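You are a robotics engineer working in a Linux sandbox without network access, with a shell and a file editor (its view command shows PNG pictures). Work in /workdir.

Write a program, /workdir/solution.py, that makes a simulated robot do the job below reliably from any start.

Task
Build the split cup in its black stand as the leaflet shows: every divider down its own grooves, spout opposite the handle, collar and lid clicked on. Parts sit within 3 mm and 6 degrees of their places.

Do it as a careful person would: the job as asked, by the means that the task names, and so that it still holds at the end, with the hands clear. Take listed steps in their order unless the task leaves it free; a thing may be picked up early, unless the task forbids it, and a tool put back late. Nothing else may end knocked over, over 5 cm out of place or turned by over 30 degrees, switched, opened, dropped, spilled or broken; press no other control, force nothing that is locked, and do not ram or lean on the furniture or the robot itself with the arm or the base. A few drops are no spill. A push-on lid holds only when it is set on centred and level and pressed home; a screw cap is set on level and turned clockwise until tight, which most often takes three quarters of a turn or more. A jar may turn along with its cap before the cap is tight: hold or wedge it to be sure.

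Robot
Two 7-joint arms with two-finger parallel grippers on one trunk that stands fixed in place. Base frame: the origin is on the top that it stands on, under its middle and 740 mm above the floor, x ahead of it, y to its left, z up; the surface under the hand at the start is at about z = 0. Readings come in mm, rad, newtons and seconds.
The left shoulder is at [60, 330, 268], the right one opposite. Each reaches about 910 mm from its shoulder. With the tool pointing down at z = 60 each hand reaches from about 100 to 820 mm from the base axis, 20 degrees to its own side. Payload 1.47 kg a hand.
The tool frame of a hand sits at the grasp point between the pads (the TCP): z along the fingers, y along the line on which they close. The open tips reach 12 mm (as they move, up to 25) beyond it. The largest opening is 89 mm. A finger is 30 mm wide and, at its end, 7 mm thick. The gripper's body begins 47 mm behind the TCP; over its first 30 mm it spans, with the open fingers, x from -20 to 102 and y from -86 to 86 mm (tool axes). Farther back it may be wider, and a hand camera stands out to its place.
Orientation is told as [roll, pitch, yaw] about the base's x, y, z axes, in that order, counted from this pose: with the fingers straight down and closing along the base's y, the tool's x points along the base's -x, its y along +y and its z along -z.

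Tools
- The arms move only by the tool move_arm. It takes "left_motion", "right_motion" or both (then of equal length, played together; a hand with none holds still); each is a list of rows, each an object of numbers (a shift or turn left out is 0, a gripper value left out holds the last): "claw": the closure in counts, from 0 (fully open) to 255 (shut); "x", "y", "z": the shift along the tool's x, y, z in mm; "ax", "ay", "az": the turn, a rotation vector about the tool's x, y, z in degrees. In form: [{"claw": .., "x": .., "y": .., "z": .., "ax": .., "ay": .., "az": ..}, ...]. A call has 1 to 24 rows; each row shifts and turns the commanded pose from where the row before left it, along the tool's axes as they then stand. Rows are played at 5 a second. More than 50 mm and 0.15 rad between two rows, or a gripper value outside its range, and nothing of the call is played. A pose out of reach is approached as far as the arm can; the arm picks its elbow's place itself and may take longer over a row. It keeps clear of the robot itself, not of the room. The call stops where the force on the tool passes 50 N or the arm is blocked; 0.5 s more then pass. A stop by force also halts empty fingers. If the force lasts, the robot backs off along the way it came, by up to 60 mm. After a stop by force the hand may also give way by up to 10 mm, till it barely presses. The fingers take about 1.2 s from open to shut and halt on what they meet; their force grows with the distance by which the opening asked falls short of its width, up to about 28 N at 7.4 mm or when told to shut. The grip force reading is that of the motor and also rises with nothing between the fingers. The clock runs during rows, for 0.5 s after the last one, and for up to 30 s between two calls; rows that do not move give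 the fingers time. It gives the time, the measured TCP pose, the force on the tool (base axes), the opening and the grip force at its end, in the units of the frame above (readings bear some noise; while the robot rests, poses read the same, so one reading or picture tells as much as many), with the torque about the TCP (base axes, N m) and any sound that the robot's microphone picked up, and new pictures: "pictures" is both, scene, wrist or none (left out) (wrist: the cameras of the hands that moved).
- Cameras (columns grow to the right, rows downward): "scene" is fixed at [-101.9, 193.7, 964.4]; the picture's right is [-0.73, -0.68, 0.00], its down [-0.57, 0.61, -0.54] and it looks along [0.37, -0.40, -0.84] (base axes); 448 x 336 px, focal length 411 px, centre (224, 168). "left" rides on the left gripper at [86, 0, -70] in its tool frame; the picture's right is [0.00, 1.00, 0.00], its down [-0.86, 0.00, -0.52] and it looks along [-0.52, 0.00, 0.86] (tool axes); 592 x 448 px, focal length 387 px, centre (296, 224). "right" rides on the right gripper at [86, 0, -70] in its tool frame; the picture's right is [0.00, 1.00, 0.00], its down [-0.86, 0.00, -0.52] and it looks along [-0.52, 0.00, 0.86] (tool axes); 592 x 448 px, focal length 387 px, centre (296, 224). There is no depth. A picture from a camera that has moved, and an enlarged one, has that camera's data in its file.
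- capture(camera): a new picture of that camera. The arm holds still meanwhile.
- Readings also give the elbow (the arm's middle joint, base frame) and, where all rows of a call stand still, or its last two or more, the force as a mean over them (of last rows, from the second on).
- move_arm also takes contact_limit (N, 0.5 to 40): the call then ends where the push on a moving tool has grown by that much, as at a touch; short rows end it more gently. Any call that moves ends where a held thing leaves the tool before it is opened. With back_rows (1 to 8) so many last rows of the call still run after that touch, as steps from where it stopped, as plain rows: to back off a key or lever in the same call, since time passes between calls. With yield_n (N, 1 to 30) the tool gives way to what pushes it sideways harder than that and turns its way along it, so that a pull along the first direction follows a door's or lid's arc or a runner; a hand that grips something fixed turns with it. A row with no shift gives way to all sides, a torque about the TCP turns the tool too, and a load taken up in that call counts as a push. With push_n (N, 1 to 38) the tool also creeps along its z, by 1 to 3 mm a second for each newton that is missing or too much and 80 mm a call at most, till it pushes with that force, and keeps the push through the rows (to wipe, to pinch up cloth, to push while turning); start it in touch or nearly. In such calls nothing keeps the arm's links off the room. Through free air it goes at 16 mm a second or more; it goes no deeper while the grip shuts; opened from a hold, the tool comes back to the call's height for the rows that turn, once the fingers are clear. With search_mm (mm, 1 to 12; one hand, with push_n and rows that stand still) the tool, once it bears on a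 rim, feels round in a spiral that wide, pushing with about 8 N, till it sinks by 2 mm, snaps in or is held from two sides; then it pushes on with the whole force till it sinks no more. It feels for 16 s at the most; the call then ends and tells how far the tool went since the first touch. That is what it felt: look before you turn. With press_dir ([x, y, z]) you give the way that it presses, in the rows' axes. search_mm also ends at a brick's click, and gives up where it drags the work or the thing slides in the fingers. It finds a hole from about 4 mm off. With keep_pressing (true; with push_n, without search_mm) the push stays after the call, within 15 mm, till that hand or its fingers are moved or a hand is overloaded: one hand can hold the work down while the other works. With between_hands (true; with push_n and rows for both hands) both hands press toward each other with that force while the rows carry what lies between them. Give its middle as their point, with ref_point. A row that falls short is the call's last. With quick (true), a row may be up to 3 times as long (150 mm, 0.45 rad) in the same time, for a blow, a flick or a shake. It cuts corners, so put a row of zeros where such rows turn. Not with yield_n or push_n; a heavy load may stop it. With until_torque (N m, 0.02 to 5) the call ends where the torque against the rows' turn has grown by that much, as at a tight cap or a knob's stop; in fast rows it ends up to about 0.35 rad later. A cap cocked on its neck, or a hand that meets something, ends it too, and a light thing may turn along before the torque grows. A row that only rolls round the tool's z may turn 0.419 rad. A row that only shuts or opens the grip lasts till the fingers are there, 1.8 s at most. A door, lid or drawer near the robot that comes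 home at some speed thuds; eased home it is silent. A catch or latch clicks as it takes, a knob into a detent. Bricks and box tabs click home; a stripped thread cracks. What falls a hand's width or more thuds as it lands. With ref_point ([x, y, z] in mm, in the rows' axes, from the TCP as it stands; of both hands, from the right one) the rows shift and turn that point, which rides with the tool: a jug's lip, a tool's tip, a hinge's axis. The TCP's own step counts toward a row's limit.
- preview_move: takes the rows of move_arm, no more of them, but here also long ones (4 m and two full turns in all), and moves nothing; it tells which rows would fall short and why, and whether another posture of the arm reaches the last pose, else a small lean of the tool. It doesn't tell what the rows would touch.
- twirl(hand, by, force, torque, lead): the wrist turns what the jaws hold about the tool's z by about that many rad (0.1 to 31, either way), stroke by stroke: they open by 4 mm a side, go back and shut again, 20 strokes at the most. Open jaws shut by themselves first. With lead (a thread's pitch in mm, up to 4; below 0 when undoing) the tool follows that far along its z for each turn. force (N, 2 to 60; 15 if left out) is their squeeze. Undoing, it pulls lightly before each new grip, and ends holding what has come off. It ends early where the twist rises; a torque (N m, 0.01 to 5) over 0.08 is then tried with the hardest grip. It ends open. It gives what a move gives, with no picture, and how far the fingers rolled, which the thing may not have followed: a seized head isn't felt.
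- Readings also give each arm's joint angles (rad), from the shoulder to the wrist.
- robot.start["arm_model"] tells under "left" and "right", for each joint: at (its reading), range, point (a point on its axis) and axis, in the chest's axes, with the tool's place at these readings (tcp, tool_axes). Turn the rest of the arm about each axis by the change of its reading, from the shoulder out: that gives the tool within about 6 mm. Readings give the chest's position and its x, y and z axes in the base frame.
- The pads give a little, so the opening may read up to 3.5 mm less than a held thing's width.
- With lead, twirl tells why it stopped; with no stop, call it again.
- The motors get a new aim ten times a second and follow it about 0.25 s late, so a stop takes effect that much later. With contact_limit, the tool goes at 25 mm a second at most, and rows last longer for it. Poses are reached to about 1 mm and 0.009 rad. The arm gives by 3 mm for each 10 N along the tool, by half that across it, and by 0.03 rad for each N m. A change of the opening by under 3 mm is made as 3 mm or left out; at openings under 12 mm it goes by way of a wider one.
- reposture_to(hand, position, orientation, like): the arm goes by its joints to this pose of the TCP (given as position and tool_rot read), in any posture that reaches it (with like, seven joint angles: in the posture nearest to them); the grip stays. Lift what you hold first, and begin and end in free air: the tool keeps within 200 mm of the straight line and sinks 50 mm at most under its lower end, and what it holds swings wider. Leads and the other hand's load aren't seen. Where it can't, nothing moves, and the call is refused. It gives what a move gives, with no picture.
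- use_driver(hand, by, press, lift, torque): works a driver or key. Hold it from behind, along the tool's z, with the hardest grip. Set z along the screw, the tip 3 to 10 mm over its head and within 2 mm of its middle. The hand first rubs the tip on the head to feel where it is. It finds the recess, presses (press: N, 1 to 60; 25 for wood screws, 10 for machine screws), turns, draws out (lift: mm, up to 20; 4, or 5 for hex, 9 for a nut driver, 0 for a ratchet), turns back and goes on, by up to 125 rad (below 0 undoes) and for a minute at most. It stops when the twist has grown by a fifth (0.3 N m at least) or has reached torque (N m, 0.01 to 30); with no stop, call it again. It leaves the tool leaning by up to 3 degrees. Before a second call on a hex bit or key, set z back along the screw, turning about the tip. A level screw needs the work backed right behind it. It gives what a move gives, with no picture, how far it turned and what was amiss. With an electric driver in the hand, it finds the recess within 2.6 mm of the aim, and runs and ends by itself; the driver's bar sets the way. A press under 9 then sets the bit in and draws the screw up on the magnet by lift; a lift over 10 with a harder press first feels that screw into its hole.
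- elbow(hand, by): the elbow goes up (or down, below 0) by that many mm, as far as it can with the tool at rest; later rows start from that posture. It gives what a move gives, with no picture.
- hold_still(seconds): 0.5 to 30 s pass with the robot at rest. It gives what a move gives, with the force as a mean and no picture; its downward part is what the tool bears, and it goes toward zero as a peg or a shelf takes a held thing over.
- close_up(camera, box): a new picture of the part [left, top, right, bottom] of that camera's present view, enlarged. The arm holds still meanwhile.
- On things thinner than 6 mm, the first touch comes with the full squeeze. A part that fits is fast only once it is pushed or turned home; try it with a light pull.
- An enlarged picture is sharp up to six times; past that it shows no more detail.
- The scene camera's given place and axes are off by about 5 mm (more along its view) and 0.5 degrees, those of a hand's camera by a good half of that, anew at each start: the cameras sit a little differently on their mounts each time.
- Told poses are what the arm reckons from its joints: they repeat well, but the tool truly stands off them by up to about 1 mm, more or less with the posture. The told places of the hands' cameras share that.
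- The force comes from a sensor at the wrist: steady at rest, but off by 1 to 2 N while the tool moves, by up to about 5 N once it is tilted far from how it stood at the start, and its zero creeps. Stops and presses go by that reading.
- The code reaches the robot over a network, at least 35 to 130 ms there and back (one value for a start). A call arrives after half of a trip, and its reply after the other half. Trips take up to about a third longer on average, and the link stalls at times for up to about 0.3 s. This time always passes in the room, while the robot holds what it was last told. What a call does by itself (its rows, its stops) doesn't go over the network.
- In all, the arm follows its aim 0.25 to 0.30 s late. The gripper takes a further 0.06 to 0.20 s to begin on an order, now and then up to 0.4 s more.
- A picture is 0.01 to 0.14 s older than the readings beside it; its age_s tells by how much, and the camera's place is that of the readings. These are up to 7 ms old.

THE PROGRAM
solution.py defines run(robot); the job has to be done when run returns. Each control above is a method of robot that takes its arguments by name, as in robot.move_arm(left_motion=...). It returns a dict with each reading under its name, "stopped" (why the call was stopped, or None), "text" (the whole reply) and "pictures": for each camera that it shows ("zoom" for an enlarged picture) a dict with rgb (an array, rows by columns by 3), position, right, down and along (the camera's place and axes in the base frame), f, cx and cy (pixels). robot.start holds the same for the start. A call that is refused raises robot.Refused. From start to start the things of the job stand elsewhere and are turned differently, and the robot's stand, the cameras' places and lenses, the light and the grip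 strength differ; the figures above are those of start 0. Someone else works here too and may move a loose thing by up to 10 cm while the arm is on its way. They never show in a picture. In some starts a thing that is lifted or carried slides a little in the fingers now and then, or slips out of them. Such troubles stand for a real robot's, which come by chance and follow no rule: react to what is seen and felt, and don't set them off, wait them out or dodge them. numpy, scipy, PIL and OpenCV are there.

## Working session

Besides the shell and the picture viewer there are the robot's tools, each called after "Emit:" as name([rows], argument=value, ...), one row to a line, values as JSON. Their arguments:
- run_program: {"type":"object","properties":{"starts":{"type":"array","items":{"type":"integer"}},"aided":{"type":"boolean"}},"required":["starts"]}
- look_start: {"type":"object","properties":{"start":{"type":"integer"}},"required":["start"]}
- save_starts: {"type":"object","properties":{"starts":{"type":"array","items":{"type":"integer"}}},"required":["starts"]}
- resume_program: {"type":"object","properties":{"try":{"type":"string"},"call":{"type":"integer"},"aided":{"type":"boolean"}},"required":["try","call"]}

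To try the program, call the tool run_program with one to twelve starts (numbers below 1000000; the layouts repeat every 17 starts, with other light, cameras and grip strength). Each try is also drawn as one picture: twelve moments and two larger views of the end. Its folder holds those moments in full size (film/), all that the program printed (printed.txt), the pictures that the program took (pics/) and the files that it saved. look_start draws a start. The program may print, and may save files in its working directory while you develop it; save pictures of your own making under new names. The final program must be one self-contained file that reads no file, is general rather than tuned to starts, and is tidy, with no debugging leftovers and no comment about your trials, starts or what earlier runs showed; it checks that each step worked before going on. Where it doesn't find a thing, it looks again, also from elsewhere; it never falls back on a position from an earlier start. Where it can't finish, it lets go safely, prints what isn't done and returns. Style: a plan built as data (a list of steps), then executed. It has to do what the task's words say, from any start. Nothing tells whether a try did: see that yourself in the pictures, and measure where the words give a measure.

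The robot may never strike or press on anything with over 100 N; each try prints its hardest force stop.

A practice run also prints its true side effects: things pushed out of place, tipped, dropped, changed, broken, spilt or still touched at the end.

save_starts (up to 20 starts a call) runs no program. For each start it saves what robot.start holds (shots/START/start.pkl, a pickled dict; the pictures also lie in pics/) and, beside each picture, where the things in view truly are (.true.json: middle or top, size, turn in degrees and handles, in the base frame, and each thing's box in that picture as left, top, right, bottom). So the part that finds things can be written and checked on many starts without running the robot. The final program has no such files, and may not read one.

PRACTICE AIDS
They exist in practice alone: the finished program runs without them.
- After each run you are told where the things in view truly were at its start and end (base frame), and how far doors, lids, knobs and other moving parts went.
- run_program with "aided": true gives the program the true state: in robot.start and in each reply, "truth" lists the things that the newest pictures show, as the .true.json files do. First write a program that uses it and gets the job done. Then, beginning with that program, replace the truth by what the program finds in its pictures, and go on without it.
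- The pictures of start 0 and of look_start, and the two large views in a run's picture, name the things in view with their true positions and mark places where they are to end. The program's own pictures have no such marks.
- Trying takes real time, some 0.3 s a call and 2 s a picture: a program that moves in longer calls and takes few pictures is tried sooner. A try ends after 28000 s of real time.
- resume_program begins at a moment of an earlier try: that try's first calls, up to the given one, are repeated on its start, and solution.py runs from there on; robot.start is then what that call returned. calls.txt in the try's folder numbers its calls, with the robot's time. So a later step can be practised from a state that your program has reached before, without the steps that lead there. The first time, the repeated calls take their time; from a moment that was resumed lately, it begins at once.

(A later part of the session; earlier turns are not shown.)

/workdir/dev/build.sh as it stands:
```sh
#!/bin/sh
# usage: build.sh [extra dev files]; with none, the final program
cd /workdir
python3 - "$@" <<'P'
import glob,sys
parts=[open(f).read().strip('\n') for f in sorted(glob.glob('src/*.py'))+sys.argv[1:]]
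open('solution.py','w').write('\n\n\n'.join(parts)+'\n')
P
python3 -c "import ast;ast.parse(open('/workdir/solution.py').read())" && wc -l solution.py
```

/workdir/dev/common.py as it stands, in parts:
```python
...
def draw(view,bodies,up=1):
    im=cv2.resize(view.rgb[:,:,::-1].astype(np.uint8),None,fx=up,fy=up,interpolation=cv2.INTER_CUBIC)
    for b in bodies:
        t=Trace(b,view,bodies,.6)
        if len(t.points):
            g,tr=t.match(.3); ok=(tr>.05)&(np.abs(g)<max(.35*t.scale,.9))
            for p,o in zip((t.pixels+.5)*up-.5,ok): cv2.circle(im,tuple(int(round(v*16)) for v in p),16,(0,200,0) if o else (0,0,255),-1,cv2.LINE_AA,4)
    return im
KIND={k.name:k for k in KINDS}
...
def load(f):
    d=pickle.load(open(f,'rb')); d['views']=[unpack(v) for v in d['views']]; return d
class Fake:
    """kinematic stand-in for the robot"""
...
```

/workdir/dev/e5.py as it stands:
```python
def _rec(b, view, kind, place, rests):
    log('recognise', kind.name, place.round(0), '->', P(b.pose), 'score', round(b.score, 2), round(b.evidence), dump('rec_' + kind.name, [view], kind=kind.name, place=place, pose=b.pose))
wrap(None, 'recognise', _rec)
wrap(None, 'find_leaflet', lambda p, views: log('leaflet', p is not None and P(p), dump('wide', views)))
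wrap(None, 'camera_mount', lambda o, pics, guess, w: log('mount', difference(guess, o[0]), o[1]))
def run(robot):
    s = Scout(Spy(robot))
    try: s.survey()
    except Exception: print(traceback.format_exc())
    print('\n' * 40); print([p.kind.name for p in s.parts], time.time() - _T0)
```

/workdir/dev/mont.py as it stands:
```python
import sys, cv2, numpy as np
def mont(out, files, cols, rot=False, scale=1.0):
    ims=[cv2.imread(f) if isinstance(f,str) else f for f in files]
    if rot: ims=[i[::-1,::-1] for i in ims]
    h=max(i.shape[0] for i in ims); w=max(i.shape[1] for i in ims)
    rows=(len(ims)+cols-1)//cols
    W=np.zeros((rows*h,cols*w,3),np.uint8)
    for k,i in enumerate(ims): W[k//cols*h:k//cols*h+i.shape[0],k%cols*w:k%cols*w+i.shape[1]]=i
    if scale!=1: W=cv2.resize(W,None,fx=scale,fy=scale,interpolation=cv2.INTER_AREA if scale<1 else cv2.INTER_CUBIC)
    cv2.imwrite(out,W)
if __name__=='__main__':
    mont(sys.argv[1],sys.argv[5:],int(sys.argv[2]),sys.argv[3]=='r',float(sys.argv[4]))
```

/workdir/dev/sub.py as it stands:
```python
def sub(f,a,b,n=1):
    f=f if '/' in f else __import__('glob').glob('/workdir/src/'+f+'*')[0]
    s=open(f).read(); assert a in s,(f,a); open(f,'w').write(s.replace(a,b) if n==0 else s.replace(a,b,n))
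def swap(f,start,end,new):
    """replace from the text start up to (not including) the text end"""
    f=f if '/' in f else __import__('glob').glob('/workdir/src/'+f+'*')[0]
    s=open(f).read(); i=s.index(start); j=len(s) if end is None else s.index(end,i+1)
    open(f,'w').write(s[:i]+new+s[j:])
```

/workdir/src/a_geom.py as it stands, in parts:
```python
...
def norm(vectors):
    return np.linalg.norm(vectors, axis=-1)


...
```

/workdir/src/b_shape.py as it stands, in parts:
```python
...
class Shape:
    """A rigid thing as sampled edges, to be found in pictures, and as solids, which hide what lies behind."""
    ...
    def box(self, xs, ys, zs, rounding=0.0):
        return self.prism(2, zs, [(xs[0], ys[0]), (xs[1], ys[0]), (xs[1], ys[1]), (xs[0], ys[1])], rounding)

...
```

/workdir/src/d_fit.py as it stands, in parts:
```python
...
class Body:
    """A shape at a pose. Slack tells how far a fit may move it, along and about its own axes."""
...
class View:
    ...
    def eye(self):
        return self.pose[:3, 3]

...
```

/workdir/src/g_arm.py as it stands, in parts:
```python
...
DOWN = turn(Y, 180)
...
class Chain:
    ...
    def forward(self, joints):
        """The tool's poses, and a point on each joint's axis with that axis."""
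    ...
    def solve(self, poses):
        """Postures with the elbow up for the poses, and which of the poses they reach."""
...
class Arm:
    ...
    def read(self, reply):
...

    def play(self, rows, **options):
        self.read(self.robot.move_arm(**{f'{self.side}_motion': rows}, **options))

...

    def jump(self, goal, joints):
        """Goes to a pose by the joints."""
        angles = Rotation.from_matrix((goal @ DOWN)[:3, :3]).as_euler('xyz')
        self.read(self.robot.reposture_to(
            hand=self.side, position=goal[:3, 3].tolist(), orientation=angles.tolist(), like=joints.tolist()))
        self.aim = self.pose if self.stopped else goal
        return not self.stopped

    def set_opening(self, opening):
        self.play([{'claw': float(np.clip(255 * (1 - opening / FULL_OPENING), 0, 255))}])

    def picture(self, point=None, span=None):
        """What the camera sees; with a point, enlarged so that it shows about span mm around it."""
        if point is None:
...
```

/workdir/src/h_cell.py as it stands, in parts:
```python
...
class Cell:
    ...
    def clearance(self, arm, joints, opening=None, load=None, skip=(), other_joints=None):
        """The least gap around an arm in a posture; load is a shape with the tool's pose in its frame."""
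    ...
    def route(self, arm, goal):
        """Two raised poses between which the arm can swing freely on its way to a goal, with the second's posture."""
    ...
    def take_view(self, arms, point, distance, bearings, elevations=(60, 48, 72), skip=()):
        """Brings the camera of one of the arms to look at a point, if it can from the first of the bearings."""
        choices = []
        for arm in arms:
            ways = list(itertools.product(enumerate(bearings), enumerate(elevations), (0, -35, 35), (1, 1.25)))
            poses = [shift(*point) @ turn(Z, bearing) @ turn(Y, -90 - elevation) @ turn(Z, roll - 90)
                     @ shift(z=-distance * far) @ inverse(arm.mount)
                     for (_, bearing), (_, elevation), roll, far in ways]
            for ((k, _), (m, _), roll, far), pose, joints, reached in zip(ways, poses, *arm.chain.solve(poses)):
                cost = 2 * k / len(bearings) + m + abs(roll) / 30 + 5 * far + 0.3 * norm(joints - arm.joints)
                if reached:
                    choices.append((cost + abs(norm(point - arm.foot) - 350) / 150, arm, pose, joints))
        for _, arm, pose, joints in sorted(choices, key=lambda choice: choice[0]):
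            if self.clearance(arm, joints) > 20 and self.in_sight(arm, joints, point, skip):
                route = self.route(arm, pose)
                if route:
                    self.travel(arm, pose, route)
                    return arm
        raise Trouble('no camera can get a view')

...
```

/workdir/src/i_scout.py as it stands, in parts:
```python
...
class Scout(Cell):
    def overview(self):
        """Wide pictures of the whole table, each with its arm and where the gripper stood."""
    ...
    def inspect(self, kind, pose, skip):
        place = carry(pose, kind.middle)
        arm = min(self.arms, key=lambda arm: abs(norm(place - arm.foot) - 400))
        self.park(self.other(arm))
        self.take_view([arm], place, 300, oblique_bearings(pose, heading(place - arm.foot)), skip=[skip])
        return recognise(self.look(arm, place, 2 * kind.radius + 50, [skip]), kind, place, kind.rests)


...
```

Emit:
run_program(starts=[15], aided=true)

```text
start 15: the program ran to its end; ended at 60 s after 28 calls; force stops 0; side effects: none; picture: runs/008_start15/film.png
truly, at the start (base frame, mm): cup stand middle [357.0, -208.0, 11.0], turned -25.0 degrees; split cup middle [376.0, -456.0, 49.0], turned -50.0 degrees; cup divider middle [431.0, 161.0, 47.0], turned -90.0 degrees; cup divider middle [252.0, 32.0, 47.0], turned -90.0 degrees; cup divider middle [251.0, 160.0, 47.0], turned -90.0 degrees; cup divider middle [432.0, 33.0, 47.0], turned -90.0 degrees; cup divider middle [342.0, 32.0, 47.0], turned -90.0 degrees; cup divider middle [341.0, 160.0, 47.0], turned -90.0 degrees; cup handle middle [324.0, -335.0, 25.0], turned 34.0 degrees; spout comb middle [221.0, -446.0, 26.0], turned 5.0 degrees; spout collar middle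 [231.0, -549.0, 24.0], turned 101.0 degrees; cup lid middle [430.0, -622.0, 25.0], turned 61.0 degrees; parts board middle [340.0, 96.0, 14.0], turned -90.0 degrees; split cup leaflet middle [618.0, -216.0, 133.0], turned -92.0 degrees; parts board middle [338.0, -527.0, 11.0], turned -85.0 degrees
truly, at the end (base frame, mm): cup stand middle [357.0, -208.0, 11.0], turned -25.0 degrees; split cup middle [376.0, -456.0, 49.0], turned -50.0 degrees; cup divider middle [431.0, 161.0, 47.0], turned -90.0 degrees; cup divider middle [252.0, 32.0, 47.0], turned -90.0 degrees; cup divider middle [251.0, 160.0, 47.0], turned -90.0 degrees; cup divider middle [432.0, 33.0, 47.0], turned -90.0 degrees; cup divider middle [342.0, 32.0, 47.0], turned -90.0 degrees; cup divider middle [341.0, 160.0, 47.0], turned -90.0 degrees; cup handle middle [324.0, -335.0, 25.0], turned 34.0 degrees; spout comb middle [221.0, -446.0, 26.0], turned 5.0 degrees; spout collar middle [231.0, -549.0, 24.0], turned 101.0 degrees; cup lid middle [430.0, -622.0, 25.0], turned 61.0 degrees; parts board middle [338.0, -527.0, 11.0], turned -85.0 degrees
4  0.08 -0.9 ] dq 0.04 w 88.8
[28 59s 52r] REFUSED reposture_to {'hand': 'left', 'position': [487.2607442755742, -10.263891709466634, 230.42358155638607], 'orientation': [-0.00040333312343432404, 0.01962648254701982, 2.445618445011], 'like': [0.6726861795729532, 0.23916373555946474, 2.1053984365967085e-06, 1.7392344148940448, 1.8351736801800752e-05, 1.1436251759 it found no way there; nothing moved
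Traceback (most recent call last):
  File "solution.py", line 1131, in run
    try: s.survey()
         ~~~~~~~~^^
  File "solution.py", line 1044, in survey
    self.parts += (Part(kind, pose) for pose in itertools.islice(self.discover(kind, views), kind.count))
  File "solution.py", line 1044, in <genexpr>
    self.parts += (Part(kind, pose) for pose in itertools.islice(self.discover(kind, views), kind.count))
                                                ~~~~~~~~~~~~~~~~^^^^^^^^^^^^^^^^^^^^^^^^^^^^^^^^^^^^^^^^
  File "solution.py", line 1061, in discover
    body = self.inspect(kind, pose, skip)
  File "solution.py", line 1069, in inspect
    self.take_view([arm], place, 300, oblique_bearings(pose, heading(place - arm.foot)), skip=[skip])
    ~~~~~~~~~~~~~~^^^^^^^^^^^^^^^^^^^^^^^^^^^^^^^^^^^^^^^^^^^^^^^^^^^^^^^^^^^^^^^^^^^^^^^^^^^^^^^^^^^
  File "solution.py", line 992, in take_view
    self.travel(arm, pose, route)
    ~~~~~~~~~~~^^^^^^^^^^^^^^^^^^
  File "solution.py", line 967, in travel
    if not ((np.allclose(start, arm.aim) or arm.move(start)) and arm.jump(end, joints)
                                                                 ~~~~~~~~^^^^^^^^^^^^^
  File "solution.py", line 1101, in new
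    out = old(*a, **k); after(out, *a, **k); return out
  File "solution.py", line 866, in jump
    self.read(self.robot.reposture_to(
              ~~~~~~~~~~~~~~~~~~~~~~~^
  File "solution.py", line 1090, in call
    try: r = getattr(s._r, name)(**kw)
             ~~~~~~~~~~~~~~~~~~~^^^^^^
Refused: it found no way there; nothing moved










































['stand', 'cup', 'pink divider', 'pink divider', 'yellow divider'] 52.491997718811035
```

```bash
cd /workdir && grep -v '^$' runs/008_start15/printed.txt | sed -n 11,28p | cut -c1-220; wc -l src/*
```

```text
[14 19s 18r] leaflet [ 526.2 -215.3    0. ] yaw -2.0 z[0. 0. 1.] d001_wide.pkl
[15 27s 23r]   right jump [ 406.2 -168.8  205.6] yaw 39.7 z[ 0.01  0.01 -1.  ] err [ 0.19 -0.8  -0.58] dq 0.01 w 88.8
[16 27s 24r] recognise stand [ 360. -211.   20.] -> [ 359.8 -207.4    1.7] yaw 4.7 z[-0. -0.  1.] score 0.95 358 d002_rec_stand.pkl
[17 36s 35r]   right jump [ 439.  -445.4  231.6] yaw -0.3 z[ 0.02  0.   -1.  ] err [0.24 0.86 0.12] dq 0.02 w 88.8
[18 36s 36r] recognise cup [ 377. -448.   46.] -> [ 375.8 -453.3    8.6] yaw -49.8 z[-0.01  0.    1.  ] score 0.87 589 d003_rec_cup.pkl
[19 42s 40r]   right jump [ 166.1 -621.3  350. ] yaw -70.0 z[-0.  0. -1.] err [ 0.94 -0.32  0.2 ] dq 0.04 w 88.8
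[20 45s 42r]   left jump [485.6 118.8 230.4] yaw -39.9 z[ 0.02 -0.01 -1.  ] err [ 0.18  0.71 -0.12] dq 0.12 w 88.8
[21 45s 42r] recognise pink divider [433. 162.  42.] -> [430.1 160.    8.9] yaw 90.4 z[0.03 0.   1.  ] score 0.87 97 d004_rec_pink_divider.pkl
[22 49s 44r]   left jump [165.8 621.3 350. ] yaw 70.0 z[-0. -0. -1.] err [ 0.81 -0.23  0.4 ] dq 0.04 w 88.8
[23 52s 46r]   right jump [297.2  71.7 227.1] yaw 39.7 z[ 0.01  0.01 -1.  ] err [-0.04  0.69 -0.38] dq 0.12 w 88.8
[24 52s 47r] recognise pink divider [252.  29.  42.] -> [250.7  30.3   5.3] yaw 90.4 z[ 0.02 -0.01  1.  ] score 0.81 79 d005_rec_pink_divider.pkl
[25 55s 49r]   right jump [296.  202.2 227.1] yaw 39.7 z[ 0.01  0.01 -1.  ] err [0.5  0.4  0.02] dq 0.06 w 88.8
[26 55s 50r] recognise yellow divider [250. 160.  42.] -> [251.8 159.4   4.5] yaw 89.9 z[-0.01 -0.02  1.  ] score 0.8 71 d006_rec_yellow_divider.pkl
[27 59s 52r]   right jump [ 166.1 -621.3  350. ] yaw -70.0 z[-0.  0. -1.] err [ 0.44  0.08 -0.9 ] dq 0.04 w 88.8
[28 59s 52r] REFUSED reposture_to {'hand': 'left', 'position': [487.2607442755742, -10.263891709466634, 230.42358155638607], 'orientation': [-0.00040333312343432404, 0.01962648254701982, 2.445618445011], 'like': [0.67268
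Traceback (most recent call last):
  File "solution.py", line 1131, in run
    try: s.survey()
```

```bash
cd /workdir && python3 - <<'E'
exec(open('dev/sub.py').read())
swap('g_','    def jump(self','    def set_opening','''    def jump(self, goal, joints):
        """Goes to a pose by the joints, in swings of at most 1.1 rad."""
        postures = np.linspace(self.joints, joints, 2 + int(np.abs(joints - self.joints)[:6].max() / 1.1))[1:]
        for pose, posture in zip([*self.chain.forward(postures)[0][:-1], goal], postures):
            angles = Rotation.from_matrix((pose @ DOWN)[:3, :3]).as_euler('xyz')
            self.read(self.robot.reposture_to(
                hand=self.side, position=pose[:3, 3].tolist(), orientation=angles.tolist(), like=posture.tolist()))
            self.aim = self.pose if self.stopped else pose
            if self.stopped:
                return False
        return True

''')
sub('i_',"arm = min(self.arms, key=lambda arm: abs(norm(place - arm.foot) - 400))","arm = min(self.arms, key=lambda arm: arm.strain(place))")
sub('h_',"cost + abs(norm(point - arm.foot) - 350) / 150","cost + arm.strain(point) / 150")
sub('g_','''    def play(self''','''    def strain(self, place):
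        """How unhandy a place is for this arm: far off, or close to its column."""
        distance = norm((place - self.foot)[:2])
        return distance + 8 * max(0, 240 - distance)

    def play(self''')
sub('dev/e5.py',"print('\\n' * 40)","print(' ' * 3000)")
E
dev/build.sh dev/debug.py dev/e5.py
```

```text
1142 solution.py
```

Emit:
run_program(starts=[0,1,2,7,11,12], aided=true)

```text
start 0: the program ran to its end; ended at 3 s after 1 calls; force stops 0; side effects: none; picture: runs/009_start0/film.png
truly, at the start (base frame, mm): cup stand middle [394.0, -205.0, 11.0], turned -26.0 degrees; split cup middle [197.0, -288.0, 40.0], turned 101.0 degrees; cup divider middle [449.0, 164.0, 47.0], turned -90.0 degrees; cup divider middle [269.0, 36.0, 47.0], turned -90.0 degrees; cup divider middle [269.0, 164.0, 47.0], turned -90.0 degrees; cup divider middle [449.0, 36.0, 47.0], turned -90.0 degrees; cup divider middle [359.0, 36.0, 47.0], turned -90.0 degrees; cup divider middle [359.0, 164.0, 47.0], turned -90.0 degrees; cup handle middle [325.0, -453.0, 34.0], turned 157.0 degrees; spout comb middle [220.0, -453.0, 26.0], turned 4.0 degrees; spout collar middle [264.0, -692.0, 20.0], turned 156.0 degrees; cup lid middle [493.0, -634.0, 23.0], turned 32.0 degrees; parts board middle [335.0, -535.0, 11.0], turned -86.0 degrees; parts board middle [358.0, 100.0, 14.0], turned -90.0 degrees; split cup leaflet middle [615.0, -217.0, 133.0], turned -93.0 degrees
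truly, at the end (base frame, mm): cup stand middle [394.0, -205.0, 11.0], turned -26.0 degrees; split cup middle [197.0, -288.0, 40.0], turned 101.0 degrees; cup divider middle [449.0, 164.0, 47.0], turned -90.0 degrees; cup divider middle [269.0, 36.0, 47.0], turned -90.0 degrees; cup divider middle [269.0, 164.0, 47.0], turned -90.0 degrees; cup divider middle [449.0, 36.0, 47.0], turned -90.0 degrees; cup divider middle [359.0, 36.0, 47.0], turned -90.0 degrees; cup divider middle [359.0, 164.0, 47.0], turned -90.0 degrees; cup handle middle [325.0, -453.0, 34.0], turned 157.0 degrees; spout comb middle [220.0, -453.0, 26.0], turned 4.0 degrees; spout collar middle [264.0, -692.0, 20.0], turned 156.0 degrees; cup lid middle [493.0, -634.0, 23.0], turned 32.0 degrees; parts board middle [358.0, 100.0, 14.0], turned -90.0 degrees; split cup leaflet middle [615.0, -217.0, 133.0], turned -93.0 degrees; parts board middle [335.0, -535.0, 11.0], turned -86.0 degrees
                                                                                                                                                                                                                                                                                                                                                                                                                                                                                                                                                                                                                                                                                                                                                                                                                                                                                                                                                                                                                                                                                                                                                                                                                                                                                                                                                                                                                                                                            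                                                                                                                                                                                                                                                                                                                                                                                                                                                                                                                                                                                                                                                                                                                                                                                                                                                                                                                                                                                                                                                                                                  
[] 2.157743453979492

start 1: the program ran to its end; ended at 106 s after 58 calls; force stops 0; side effects: none; picture: runs/009_start1/film.png
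truly, at the start (base frame, mm): cup stand middle [365.0, -196.0, 11.0], turned 43.0 degrees; split cup middle [366.0, -429.0, 49.0], turned -96.0 degrees; cup divider middle [444.0, 164.0, 47.0], turned -91.0 degrees; cup divider middle [262.0, 38.0, 47.0], turned -91.0 degrees; cup divider middle [264.0, 166.0, 47.0], turned -91.0 degrees; cup divider middle [442.0, 36.0, 47.0], turned -91.0 degrees; cup divider middle [352.0, 37.0, 47.0], turned -91.0 degrees; cup divider middle [354.0, 165.0, 47.0], turned -91.0 degrees; spout comb middle [203.0, -432.0, 26.0], turned -2.0 degrees; spout collar middle [162.0, -582.0, 23.0], turned -116.0 degrees; cup lid middle [414.0, -638.0, 25.0], turned -55.0 degrees; parts board middle [310.0, -525.0, 11.0], turned -92.0 degrees; split cup leaflet middle [617.0, -202.0, 133.0], turned -89.0 degrees; parts board middle [352.0, 101.0, 14.0], turned -91.0 degrees
truly, at the end (base frame, mm): cup stand middle [365.0, -196.0, 11.0], turned 43.0 degrees; split cup middle [366.0, -429.0, 49.0], turned -96.0 degrees; cup divider middle [444.0, 164.0, 47.0], turned -91.0 degrees; cup divider middle [262.0, 38.0, 47.0], turned -91.0 degrees; cup divider middle [264.0, 166.0, 47.0], turned -91.0 degrees; cup divider middle [442.0, 36.0, 47.0], turned -91.0 degrees; cup divider middle [352.0, 37.0, 47.0], turned -91.0 degrees; cup divider middle [354.0, 165.0, 47.0], turned -91.0 degrees; cup handle middle [103.0, -204.0, 25.0], turned 55.0 degrees; spout comb middle [203.0, -432.0, 26.0], turned -2.0 degrees; spout collar middle [162.0, -582.0, 23.0], turned -116.0 degrees; cup lid middle [414.0, -638.0, 25.0], turned -55.0 degrees; parts board middle [352.0, 101.0, 14.0], turned -91.0 degrees; parts board middle [310.0, -525.0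, 11.0], turned -92.0 degrees; split cup leaflet middle [617.0, -202.0, 133.0], turned -89.0 degrees
                                                                                                                                                                                                                                                                                                                                                                                                                                                                                                                                                                                                                                                                                                                                                                                                                                                                                                                                                                                                                                                                                                                                                                                                                                                                                                                                                                                                                                                                                                                                                                                                                                                                                                                                                                                                                                                                                                                                                                                                                                                                                                                                                                                                                                                                                                                                                                                           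                                                     
['cup', 'pink divider', 'pink divider', 'yellow divider', 'yellow divider', 'orange divider', 'orange divider', 'collar', 'lid'] 96.32710194587708

start 2: the program ran to its end; ended at 3 s after 1 calls; force stops 0; side effects: none; picture: runs/009_start2/film.png
truly, at the start (base frame, mm): cup stand middle [375.0, -182.0, 11.0], turned -48.0 degrees; split cup middle [407.0, -422.0, 49.0], turned -51.0 degrees; cup divider middle [449.0, 164.0, 47.0], turned -90.0 degrees; cup divider middle [269.0, 36.0, 47.0], turned -90.0 degrees; cup divider middle [269.0, 164.0, 47.0], turned -90.0 degrees; cup divider middle [449.0, 36.0, 47.0], turned -90.0 degrees; cup divider middle [359.0, 36.0, 47.0], turned -90.0 degrees; cup divider middle [359.0, 164.0, 47.0], turned -90.0 degrees; cup handle middle [176.0, -359.0, 7.0], turned 44.0 degrees; spout comb middle [235.0, -410.0, 26.0], turned -13.0 degrees; spout collar middle [151.0, -601.0, 19.0], turned 43.0 degrees; cup lid middle [358.0, -660.0, 25.0], turned 72.0 degrees; split cup leaflet middle [620.0, -172.0, 133.0], turned -86.0 degrees; parts board middle [358.0, 100.0, 14.0], turned -90.0 degrees; parts board middle [322.0, -522.0, 11.0], turned -103.0 degrees
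truly, at the end (base frame, mm): cup stand middle [375.0, -182.0, 11.0], turned -48.0 degrees; split cup middle [407.0, -422.0, 49.0], turned -51.0 degrees; cup divider middle [449.0, 164.0, 47.0], turned -90.0 degrees; cup divider middle [269.0, 36.0, 47.0], turned -90.0 degrees; cup divider middle [269.0, 164.0, 47.0], turned -90.0 degrees; cup divider middle [449.0, 36.0, 47.0], turned -90.0 degrees; cup divider middle [359.0, 36.0, 47.0], turned -90.0 degrees; cup divider middle [359.0, 164.0, 47.0], turned -90.0 degrees; cup handle middle [176.0, -359.0, 7.0], turned 44.0 degrees; spout comb middle [235.0, -410.0, 26.0], turned -13.0 degrees; spout collar middle [151.0, -601.0, 19.0], turned 43.0 degrees; cup lid middle [358.0, -660.0, 25.0], turned 72.0 degrees; split cup leaflet middle [620.0, -172.0, 133.0], turned -86.0 degrees; parts board middle [358.0, 100.0, 14.0], turned -90.0 degrees; parts board middle [322.0, -522.0, 11.0], turned -103.0 degrees
                                                                                                                                                                                                                                                                                                                                                                                                                                                                                                                                                                                                                                                                                                                                                                                                                                                                                                                                                                                                                                                                                                                                                                                                                                                                                                                                                                                                                                                                            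                                                                                                                                                                                                                                                                                                                                                                                                                                                                                                                                                                                                                                                                                                                                                                                                                                                                                                                                                                                                                                                                                                 
[] 1.8437104225158691

start 7: the program ran to its end; ended at 110 s after 58 calls; force stops 0; side effects: none; picture: runs/009_start7/film.png
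truly, at the start (base frame, mm): cup stand middle [365.0, 143.0, 11.0], turned 178.0 degrees; split cup middle [437.0, -49.0, 49.0], turned -78.0 degrees; cup divider middle [426.0, 571.0, 47.0], turned -86.0 degrees; cup divider middle [254.0, 432.0, 47.0], turned -86.0 degrees; cup divider middle [246.0, 560.0, 47.0], turned -86.0 degrees; cup divider middle [434.0, 443.0, 47.0], turned -86.0 degrees; cup divider middle [344.0, 438.0, 47.0], turned -86.0 degrees; cup divider middle [336.0, 565.0, 47.0], turned -86.0 degrees; cup handle middle [562.0, -239.0, 25.0], turned 66.0 degrees; spout comb middle [248.0, -30.0, 26.0], turned 0.0 degrees; spout collar middle [132.0, 121.0, 15.0], turned 97.0 degrees; cup lid middle [279.0, -123.0, 25.0], turned -86.0 degrees; parts board middle [339.0, 501.0, 14.0], turned -86.0 degrees; parts board middle [358.0, -120.0, 11.0], turned -90.0 degrees; split cup leaflet middle [612.0, 203.0, 133.0], turned -89.0 degrees
truly, at the end (base frame, mm): cup stand middle [365.0, 143.0, 11.0], turned 178.0 degrees; split cup middle [437.0, -49.0, 49.0], turned -78.0 degrees; cup divider middle [426.0, 571.0, 47.0], turned -86.0 degrees; cup divider middle [254.0, 432.0, 47.0], turned -86.0 degrees; cup divider middle [246.0, 560.0, 47.0], turned -86.0 degrees; cup divider middle [434.0, 443.0, 47.0], turned -86.0 degrees; cup divider middle [344.0, 438.0, 47.0], turned -86.0 degrees; cup divider middle [336.0, 565.0, 47.0], turned -86.0 degrees; cup handle middle [562.0, -239.0, 25.0], turned 66.0 degrees; spout comb middle [248.0, -30.0, 26.0], turned 0.0 degrees; spout collar middle [132.0, 121.0, 15.0], turned 97.0 degrees; cup lid middle [279.0, -123.0, 25.0], turned -86.0 degrees; parts board middle [358.0, -120.0, 11.0],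 turned -90.0 degrees; parts board middle [339.0, 501.0, 14.0], turned -86.0 degrees
                                                                                                                                                                                                                                                                                                                                                                                                                                                                                                                                                                                                                                                                                                                                                                                                                                                                                                                                                                                                                                                                                                                                                                                                                                                                                                                                                                                                                                                                                                                                                                                                                                                                                                                                                                                                                                                                                                                                                                                                                                                                                                                                                                                                                                                                                                                                                                                                           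                 
['stand', 'cup', 'pink divider', 'pink divider', 'yellow divider', 'yellow divider', 'orange divider', 'orange divider', 'collar', 'lid', 'handle'] 104.13058662414551

start 11: the program ran to its end; ended at 89 s after 46 calls; force stops 0; side effects: none; picture: runs/009_start11/film.png
truly, at the start (base frame, mm): cup stand middle [358.0, -179.0, 11.0], turned 81.0 degrees; split cup middle [348.0, -410.0, 46.0], turned 39.0 degrees; cup divider middle [449.0, 164.0, 47.0], turned -90.0 degrees; cup divider middle [269.0, 36.0, 47.0], turned -90.0 degrees; cup divider middle [269.0, 164.0, 47.0], turned -90.0 degrees; cup divider middle [449.0, 36.0, 47.0], turned -90.0 degrees; cup divider middle [359.0, 36.0, 47.0], turned -90.0 degrees; cup divider middle [359.0, 164.0, 47.0], turned -90.0 degrees; cup handle middle [137.0, -254.0, 25.0], turned -35.0 degrees; spout collar middle [220.0, -676.0, 22.0], turned -139.0 degrees; cup lid middle [422.0, -639.0, 25.0], turned 97.0 degrees; parts board middle [361.0, -568.0, 11.0], turned -86.0 degrees; split cup leaflet middle [620.0, -202.0, 133.0], turned -93.0 degrees; parts board middle [358.0, 100.0, 14.0], turned -90.0 degrees
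truly, at the end (base frame, mm): cup stand middle [358.0, -179.0, 11.0], turned 81.0 degrees; split cup middle [348.0, -410.0, 46.0], turned 39.0 degrees; cup divider middle [449.0, 164.0, 47.0], turned -90.0 degrees; cup divider middle [269.0, 36.0, 47.0], turned -90.0 degrees; cup divider middle [269.0, 164.0, 47.0], turned -90.0 degrees; cup divider middle [449.0, 36.0, 47.0], turned -90.0 degrees; cup divider middle [359.0, 36.0, 47.0], turned -90.0 degrees; cup divider middle [359.0, 164.0, 47.0], turned -90.0 degrees; cup handle middle [137.0, -254.0, 25.0], turned -35.0 degrees; spout comb middle [245.0, -486.0, 26.0], turned 4.0 degrees; spout collar middle [220.0, -676.0, 22.0], turned -139.0 degrees; cup lid middle [422.0, -639.0, 25.0], turned 97.0 degrees; parts board middle [358.0, 100.0, 14.0], turned -90.0 degrees; split cup leaflet middle [620.0, -202.0, 133.0], turned -93.0 degrees; parts board middle [361.0, -568.0, 11.0], turned -86.0 degrees
                                                                                                                                                                                                                                                                                                                                                                                                                                                                                                                                                                                                                                                                                                                                                                                                                                                                                                                                                                                                                                                                                                                                                                                                                                                                                                                                                                                                                                                                             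                                                                                                                                                                                                                                                                                                                                                                                                                                                                                                                                                                                                                                                                                                                                                                                                                                                                                                                                                  
['stand', 'cup', 'pink divider', 'pink divider', 'yellow divider', 'yellow divider', 'orange divider', 'orange divider', 'collar', 'lid', 'comb'] 89.45451736450195

start 12: the program ran to its end; ended at 20 s after 14 calls; force stops 0; side effects: none; picture: runs/009_start12/film.png
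truly, at the start (base frame, mm): cup stand middle [360.0, -168.0, 11.0], turned 121.0 degrees; split cup middle [408.0, -367.0, 46.0], turned 61.0 degrees; cup divider middle [442.0, 170.0, 47.0], turned -88.0 degrees; cup divider middle [446.0, 42.0, 47.0], turned -88.0 degrees; cup divider middle [356.0, 40.0, 47.0], turned -88.0 degrees; cup divider middle [352.0, 168.0, 47.0], turned -88.0 degrees; cup handle middle [408.0, -723.0, 25.0], turned 122.0 degrees; spout comb middle [248.0, -430.0, 26.0], turned 0.0 degrees; spout collar middle [252.0, -620.0, 24.0], turned 107.0 degrees; cup lid middle [450.0, -553.0, 25.0], turned -134.0 degrees; split cup leaflet middle [627.0, -178.0, 133.0], turned -89.0 degrees; parts board middle [353.0, 104.0, 14.0], turned -88.0 degrees; parts board middle [358.0, -520.0, 11.0], turned -90.0 degrees; second window handle middle [779.0, -543.0, 537.0], turned to 0.0 degrees (shut 0.0, open 90.0)
truly, at the end (base frame, mm): cup stand middle [360.0, -168.0, 11.0], turned 121.0 degrees; split cup middle [408.0, -367.0, 46.0], turned 61.0 degrees; cup divider middle [442.0, 170.0, 47.0], turned -88.0 degrees; cup divider middle [266.0, 37.0, 47.0], turned -88.0 degrees; cup divider middle [262.0, 165.0, 47.0], turned -88.0 degrees; cup divider middle [446.0, 42.0, 47.0], turned -88.0 degrees; cup divider middle [356.0, 40.0, 47.0], turned -88.0 degrees; cup divider middle [352.0, 168.0, 47.0], turned -88.0 degrees; cup handle middle [408.0, -723.0, 25.0], turned 122.0 degrees; spout comb middle [248.0, -430.0, 26.0], turned 0.0 degrees; spout collar middle [252.0, -620.0, 24.0], turned 107.0 degrees; cup lid middle [450.0, -553.0, 25.0], turned -134.0 degrees
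truly, parts that move: second window handle turns from 0 (shut) to 90 (open) degrees: 0 at the start, 0 to 0 on the way, 0 at the end
                                                                                                                                                                                                                                                                                                                                                                                                                                                                                                                                                                                                                                                                                                                                                                                                                                                                                                                                                                                                                                                                                                                                                                                                                                                                                                                                                                                                                                                                                                                                                                                                                                                                                                                                                                                                                                                                                                                                                                                                                                                                                                                                                                                                                                                                                                                                                         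                                                                                                                                                                                                                    
[] 15.479455947875977
```

```bash
cd /workdir && for s in 0 2 12; do echo == $s; grep -v '^ *$' runs/009_start$s/printed.txt | grep -v '~\|jump' | tail -9 | cut -c1-200; done; for s in 1 7 11; do echo == $s; grep 'recog\|Trouble\|REFUS\|mount' runs/009_start$s/printed.txt | cut -c1-170| sed 's/recognise//; s/_rec.*//'; done
```

```text
== 0
    try: s.survey()
  File "solution.py", line 1042, in survey
    shots = self.overview()
  File "solution.py", line 1035, in overview
    self.travel(arm, eye @ turn(Z, 180 - bearing / 2) @ turn(Y, 25) @ DOWN @ shift(*-arm.mount[:3, 3]))
  File "solution.py", line 974, in travel
    raise Trouble(f'the {arm.side} arm finds no free way')
<run_path>.Trouble: the left arm finds no free way
[] 2.157743453979492
== 2
    try: s.survey()
  File "solution.py", line 1042, in survey
    shots = self.overview()
  File "solution.py", line 1035, in overview
    self.travel(arm, eye @ turn(Z, 180 - bearing / 2) @ turn(Y, 25) @ DOWN @ shift(*-arm.mount[:3, 3]))
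  File "solution.py", line 974, in travel
    raise Trouble(f'the {arm.side} arm finds no free way')
<run_path>.Trouble: the left arm finds no free way
[] 1.8437104225158691
== 12
    try: s.survey()
  File "solution.py", line 1042, in survey
    shots = self.overview()
  File "solution.py", line 1035, in overview
    self.travel(arm, eye @ turn(Z, 180 - bearing / 2) @ turn(Y, 25) @ DOWN @ shift(*-arm.mount[:3, 3]))
  File "solution.py", line 974, in travel
    raise Trouble(f'the {arm.side} arm finds no free way')
<run_path>.Trouble: the right arm finds no free way
[] 15.479455947875977
== 1
[16 22s 17r] mount [-0.33 -0.84 -1.99  0.06  0.16  0.13] 0.8913249010800853
[16 22s 19r] mount [ -0.99   2.33 -11.85   0.06  -0.27   0.15] 0.9464668798276367
[18 30s 29r]  stand [ 366. -192.   20.] -> [ 370.6 -191.8    5. ] yaw 2.1 z[0.02 0.01 1.  ] score 0.49 -58 d002
[20 32s 31r]  stand [ 375. -429.   20.] -> [ 377.3 -455.6    4.4] yaw 0.0 z[-0.01  0.05  1.  ] score 0.09 -130 d003
[22 35s 33r]  stand [ 157. -597.   20.] -> [ 179.2 -605.1    5.5] yaw 0.1 z[-0.04  0.06  1.  ] score 0.06 -124 d004
[24 37s 35r]  stand [ 424. -489.   20.] -> [ 430.6 -518.2    1.6] yaw 0.1 z[-0.01  0.05  1.  ] score 0.03 -115 d005
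[27 42s 38r]  stand [515. 434.  20.] -> [519.8 463.5   4.1] yaw -0.0 z[-0.05 -0.02  1.  ] score 0.04 -457 d006
[30 47s 41r]  stand [ 145. -749.   20.] -> [ 154.3 -727.6    5.2] yaw -0.1 z[-0.02 -0.04  1.  ] score 0.01 -97 d007
[32 56s 54r]  cup [ 371. -421.   46.] -> [ 369.3 -425.     8.6] yaw -96.5 z[-0.  0.  1.] score 0.87 573 d008
[36 66s 61r]  pink divider [447. 157.  42.] -> [442.7 163.7   7.2] yaw 89.4 z[0.03 0.   1.  ] score 0.9 105 d009
[38 69s 64r]  pink divider [262.  41.  42.] -> [262.9  36.3   6.6] yaw 90.1 z[-0.01  0.02  1.  ] score 0.81 80 d010
[40 73s 67r]  yellow divider [446.  38.  42.] -> [441.   36.    7.1] yaw 89.5 z[0.02 0.   1.  ] score 0.9 99 d011
[42 76s 69r]  yellow divider [265. 173.  42.] -> [262.9 165.    4.3] yaw 90.3 z[-0.01  0.03  1.  ] score 0.81 74 d012
[44 79s 72r]  orange divider [351.  36.  42.] -> [353.4  34.8   6.6] yaw 90.2 z[-0.01  0.03  1.  ] score 0.87 79 d013
[46 80s 74r]  orange divider [353. 159.  42.] -> [355.5 162.5   6.8] yaw 90.3 z[-0.02  0.03  1.  ] score 0.87 78 d014
[50 88s 81r]  collar [ 160. -582.   19.] -> [ 157.4 -598.8    6.9] yaw -115.8 z[-0.14  0.01  0.99] score 0.87 299 d015
[52 92s 85r]  lid [ 416. -640.   20.] -> [ 414.  -638.8    7.2] yaw -0.1 z[-0.  0.  1.] score 0.92 162 d016
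[54 96s 87r]  comb [ 202. -431.   22.] -> [ 203.8 -432.8    8.1] yaw 178.5 z[-0.02  0.02  1.  ] score 0.26 7 d017
[58 106s 96r] REFUSED reposture_to {'hand': 'left', 'position': [167.91847048521515, -204.84019737992102, 216.94525251901985], 'orientation': [-0.0038484253747872454, 0.0
== 7
[16 22s 19r] mount [-0.21  0.88  1.54 -0.12 -0.04 -0.03] 0.9596370233728849
[16 22s 20r] mount [ 1.35 -0.65  0.97  0.02  0.   -0.04] 0.9637665910775853
[21 39s 37r]  stand [365. 140.  20.] -> [366.8 142.1   2.7] yaw -3.9 z[-0.  0.  1.] score 0.94 353 d002
[26 56s 55r]  cup [441. -38.  46.] -> [438.5 -44.8   8.5] yaw -78.0 z[-0. -0.  1.] score 0.86 514 d003
[30 64s 62r]  pink divider [427. 570.  42.] -> [423.8 570.2   5. ] yaw 93.0 z[ 0.   -0.01  1.  ] score 0.8 78 d004
[32 66s 64r]  pink divider [253. 430.  42.] -> [252.9 432.    5.4] yaw 92.9 z[-0.   -0.02  1.  ] score 0.84 87 d005
[34 69s 67r]  yellow divider [436. 444.  42.] -> [432.  443.1   5.1] yaw 92.8 z[ 0.   -0.02  1.  ] score 0.82 77 d006
[36 70s 69r]  yellow divider [244. 561.  42.] -> [238.6 547.3   0.8] yaw 94.7 z[0.07 0.06 1.  ] score 0.74 50 d007
[38 73s 72r]  orange divider [336. 566.  42.] -> [335.5 566.5   6.1] yaw 92.3 z[-0.01 -0.04  1.  ] score 0.8 63 d008
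[40 75s 74r]  orange divider [345. 443.  42.] -> [343.7 439.1   6.7] yaw 92.0 z[-0.01 -0.05  1.  ] score 0.79 60 d009
[43 80s 79r]  collar [134. 123.  19.] -> [130.7 140.   -0.7] yaw 97.2 z[-0. -0.  1.] score 0.85 289 d010
[49 92s 88r]  lid [ 279. -123.   20.] -> [ 279.4 -122.9    7.4] yaw 2.6 z[-0.  0.  1.] score 0.92 162 d011
[51 94s 90r]  comb [247. -29.  22.] -> [245.7 -33.1  -0.9] yaw -2.0 z[-0.06 -0.06  1.  ] score 0.59 22 d012
[55 102s 96r]  comb [  90. -767.    6.] -> [ 101.  -744.2    3.2] yaw 63.4 z[-0.05 -0.05  1.  ] score 0.0 0 d013
[58 110s 104r]  handle [ 560. -240.   30.] -> [ 561.9 -239.2   -1.3] yaw 66.5 z[0. 0. 1.] score 0.96 122 d014
== 11
[16 23s 18r] mount [-0.23 -0.29 -7.94 -0.13  0.01  0.03] 0.9513188147234894
[16 23s 19r] mount [-2.19 -1.7   1.03  0.04 -0.23 -0.25] 0.9504329870201504
[18 32s 33r]  stand [ 359. -180.   20.] -> [ 359.  -177.7    0.6] yaw 4.2 z[ 0. -0.  1.] score 0.95 361 d002
[20 40s 45r]  cup [ 348. -402.   46.] -> [ 344.5 -416.4    5.3] yaw -141.3 z[-0.01  0.13  0.99] score 0.89 588 d003
[24 50s 53r]  pink divider [453. 162.  42.] -> [448.7 163.5   7.8] yaw 89.9 z[0.02 0.   1.  ] score 0.95 119 d004
[26 52s 55r]  pink divider [270.  36.  42.] -> [268.2  35.9   7.4] yaw 89.8 z[0.02 0.   1.  ] score 0.92 111 d005
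[28 55s 58r]  yellow divider [270. 167.  42.] -> [271.3 162.7   7. ] yaw 90.6 z[-0.02  0.02  1.  ] score 0.84 83 d006
[30 58s 60r]  yellow divider [453.  35.  42.] -> [448.   36.2   7. ] yaw 89.8 z[0.02 0.   1.  ] score 0.89 97 d007
[32 62s 64r]  orange divider [362.  36.  42.] -> [360.9  33.9   7.5] yaw 90.6 z[-0.01  0.03  1.  ] score 0.88 81 d008
[34 64s 66r]  orange divider [362. 165.  42.] -> [361.2 162.1   7.3] yaw 90.7 z[-0.02  0.03  1.  ] score 0.89 84 d009
[38 71s 73r]  collar [ 220. -675.   19.] -> [ 207.7 -686.9    4.8] yaw -139.2 z[-0.09 -0.04  0.99] score 0.92 362 d010
[40 75s 77r]  lid [ 424. -639.   20.] -> [ 422.1 -639.5    7.8] yaw -2.5 z[-0.  0.  1.] score 0.88 145 d011
[42 79s 80r]  comb [ 245. -489.   22.] -> [ 246.4 -487.1    8.8] yaw 4.4 z[-0.02  0.02  1.  ] score 0.64 26 d012
[46 89s 89r] REFUSED reposture_to {'hand': 'left', 'position': [195.29953007716327, -233.67957400073539, 211.4897142109067], 'orientation': [-0.0009545568078539457, 0.021
```

```bash
cd /workdir && grep -h REFUS runs/009_start{1,11}/printed.txt | sed 's/{.\{295\}//' | cut -c1-400
cat > /tmp/t1.py <<'E'
exec(open('/workdir/dev/common.py').read())
s=Scout(Fake(0))
def travel(arm,goal,route=None):
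    t=time.time(); route=route or s.route(arm,goal); print('route',arm.side,route is not None,time.time()-t)
    q=arm.chain.solve([goal])[0][0]
    if route is None:
        print(arm.joints,q,[round(s.clearance(arm,j)) for j in np.linspace(arm.joints,q,12)])
    arm.aim=arm.pose=goal; arm.joints=q
s.travel=travel
for a in s.arms: a.picture=lambda:None
s.fixtures['leaflet'] = Body(Shape(5000).box((520, 740), (-900, 900), (0, 270)), np.eye(4))
s.overview()
ims=[]
for f in ('009_start1/d002','009_start1/d017','009_start7/d012','009_start11/d012','009_start7/d007','009_start1/d012'):
    d=load(glob.glob(R+f+'*')[0]); ims.append(draw(d['views'][0],[Body(KIND[d['kind']].shape,d['pose'])]))
mont('/tmp/a.png',ims,3,scale=.8)
E
python3 /tmp/t1.py
```

```text
[58 106s 96r] REFUSED reposture_to 3794 it found no way there; nothing moved
[46 89s 89r] REFUSED reposture_to 9971 it found no way there; nothing moved
route right True 0.03250741958618164
route left False 0.09408211708068848
[ 0.48  0.15  0.23  1.53 -0.03  1.47 -2.44] [-0.93 -0.77 -0.05  2.15  0.2   1.4  -0.58] [64, 81, 96, 110, 122, 110, 94, 74, 52, 30, 8, -20]
route left False 0.034349918365478516
[-0.93 -0.77 -0.05  2.15  0.2   1.4  -0.58] [ 0.   -0.83  0.    2.19  0.    1.35 -0.  ] [-20, -12, -3, 8, 21, 34, 48, 62, 76, 91, 104, 113]
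route left True 0.01574850082397461
route left True 0.02595210075378418
route right True 0.010952234268188477
route right True 0.02414417266845703
route right True 0.016539812088012695
```

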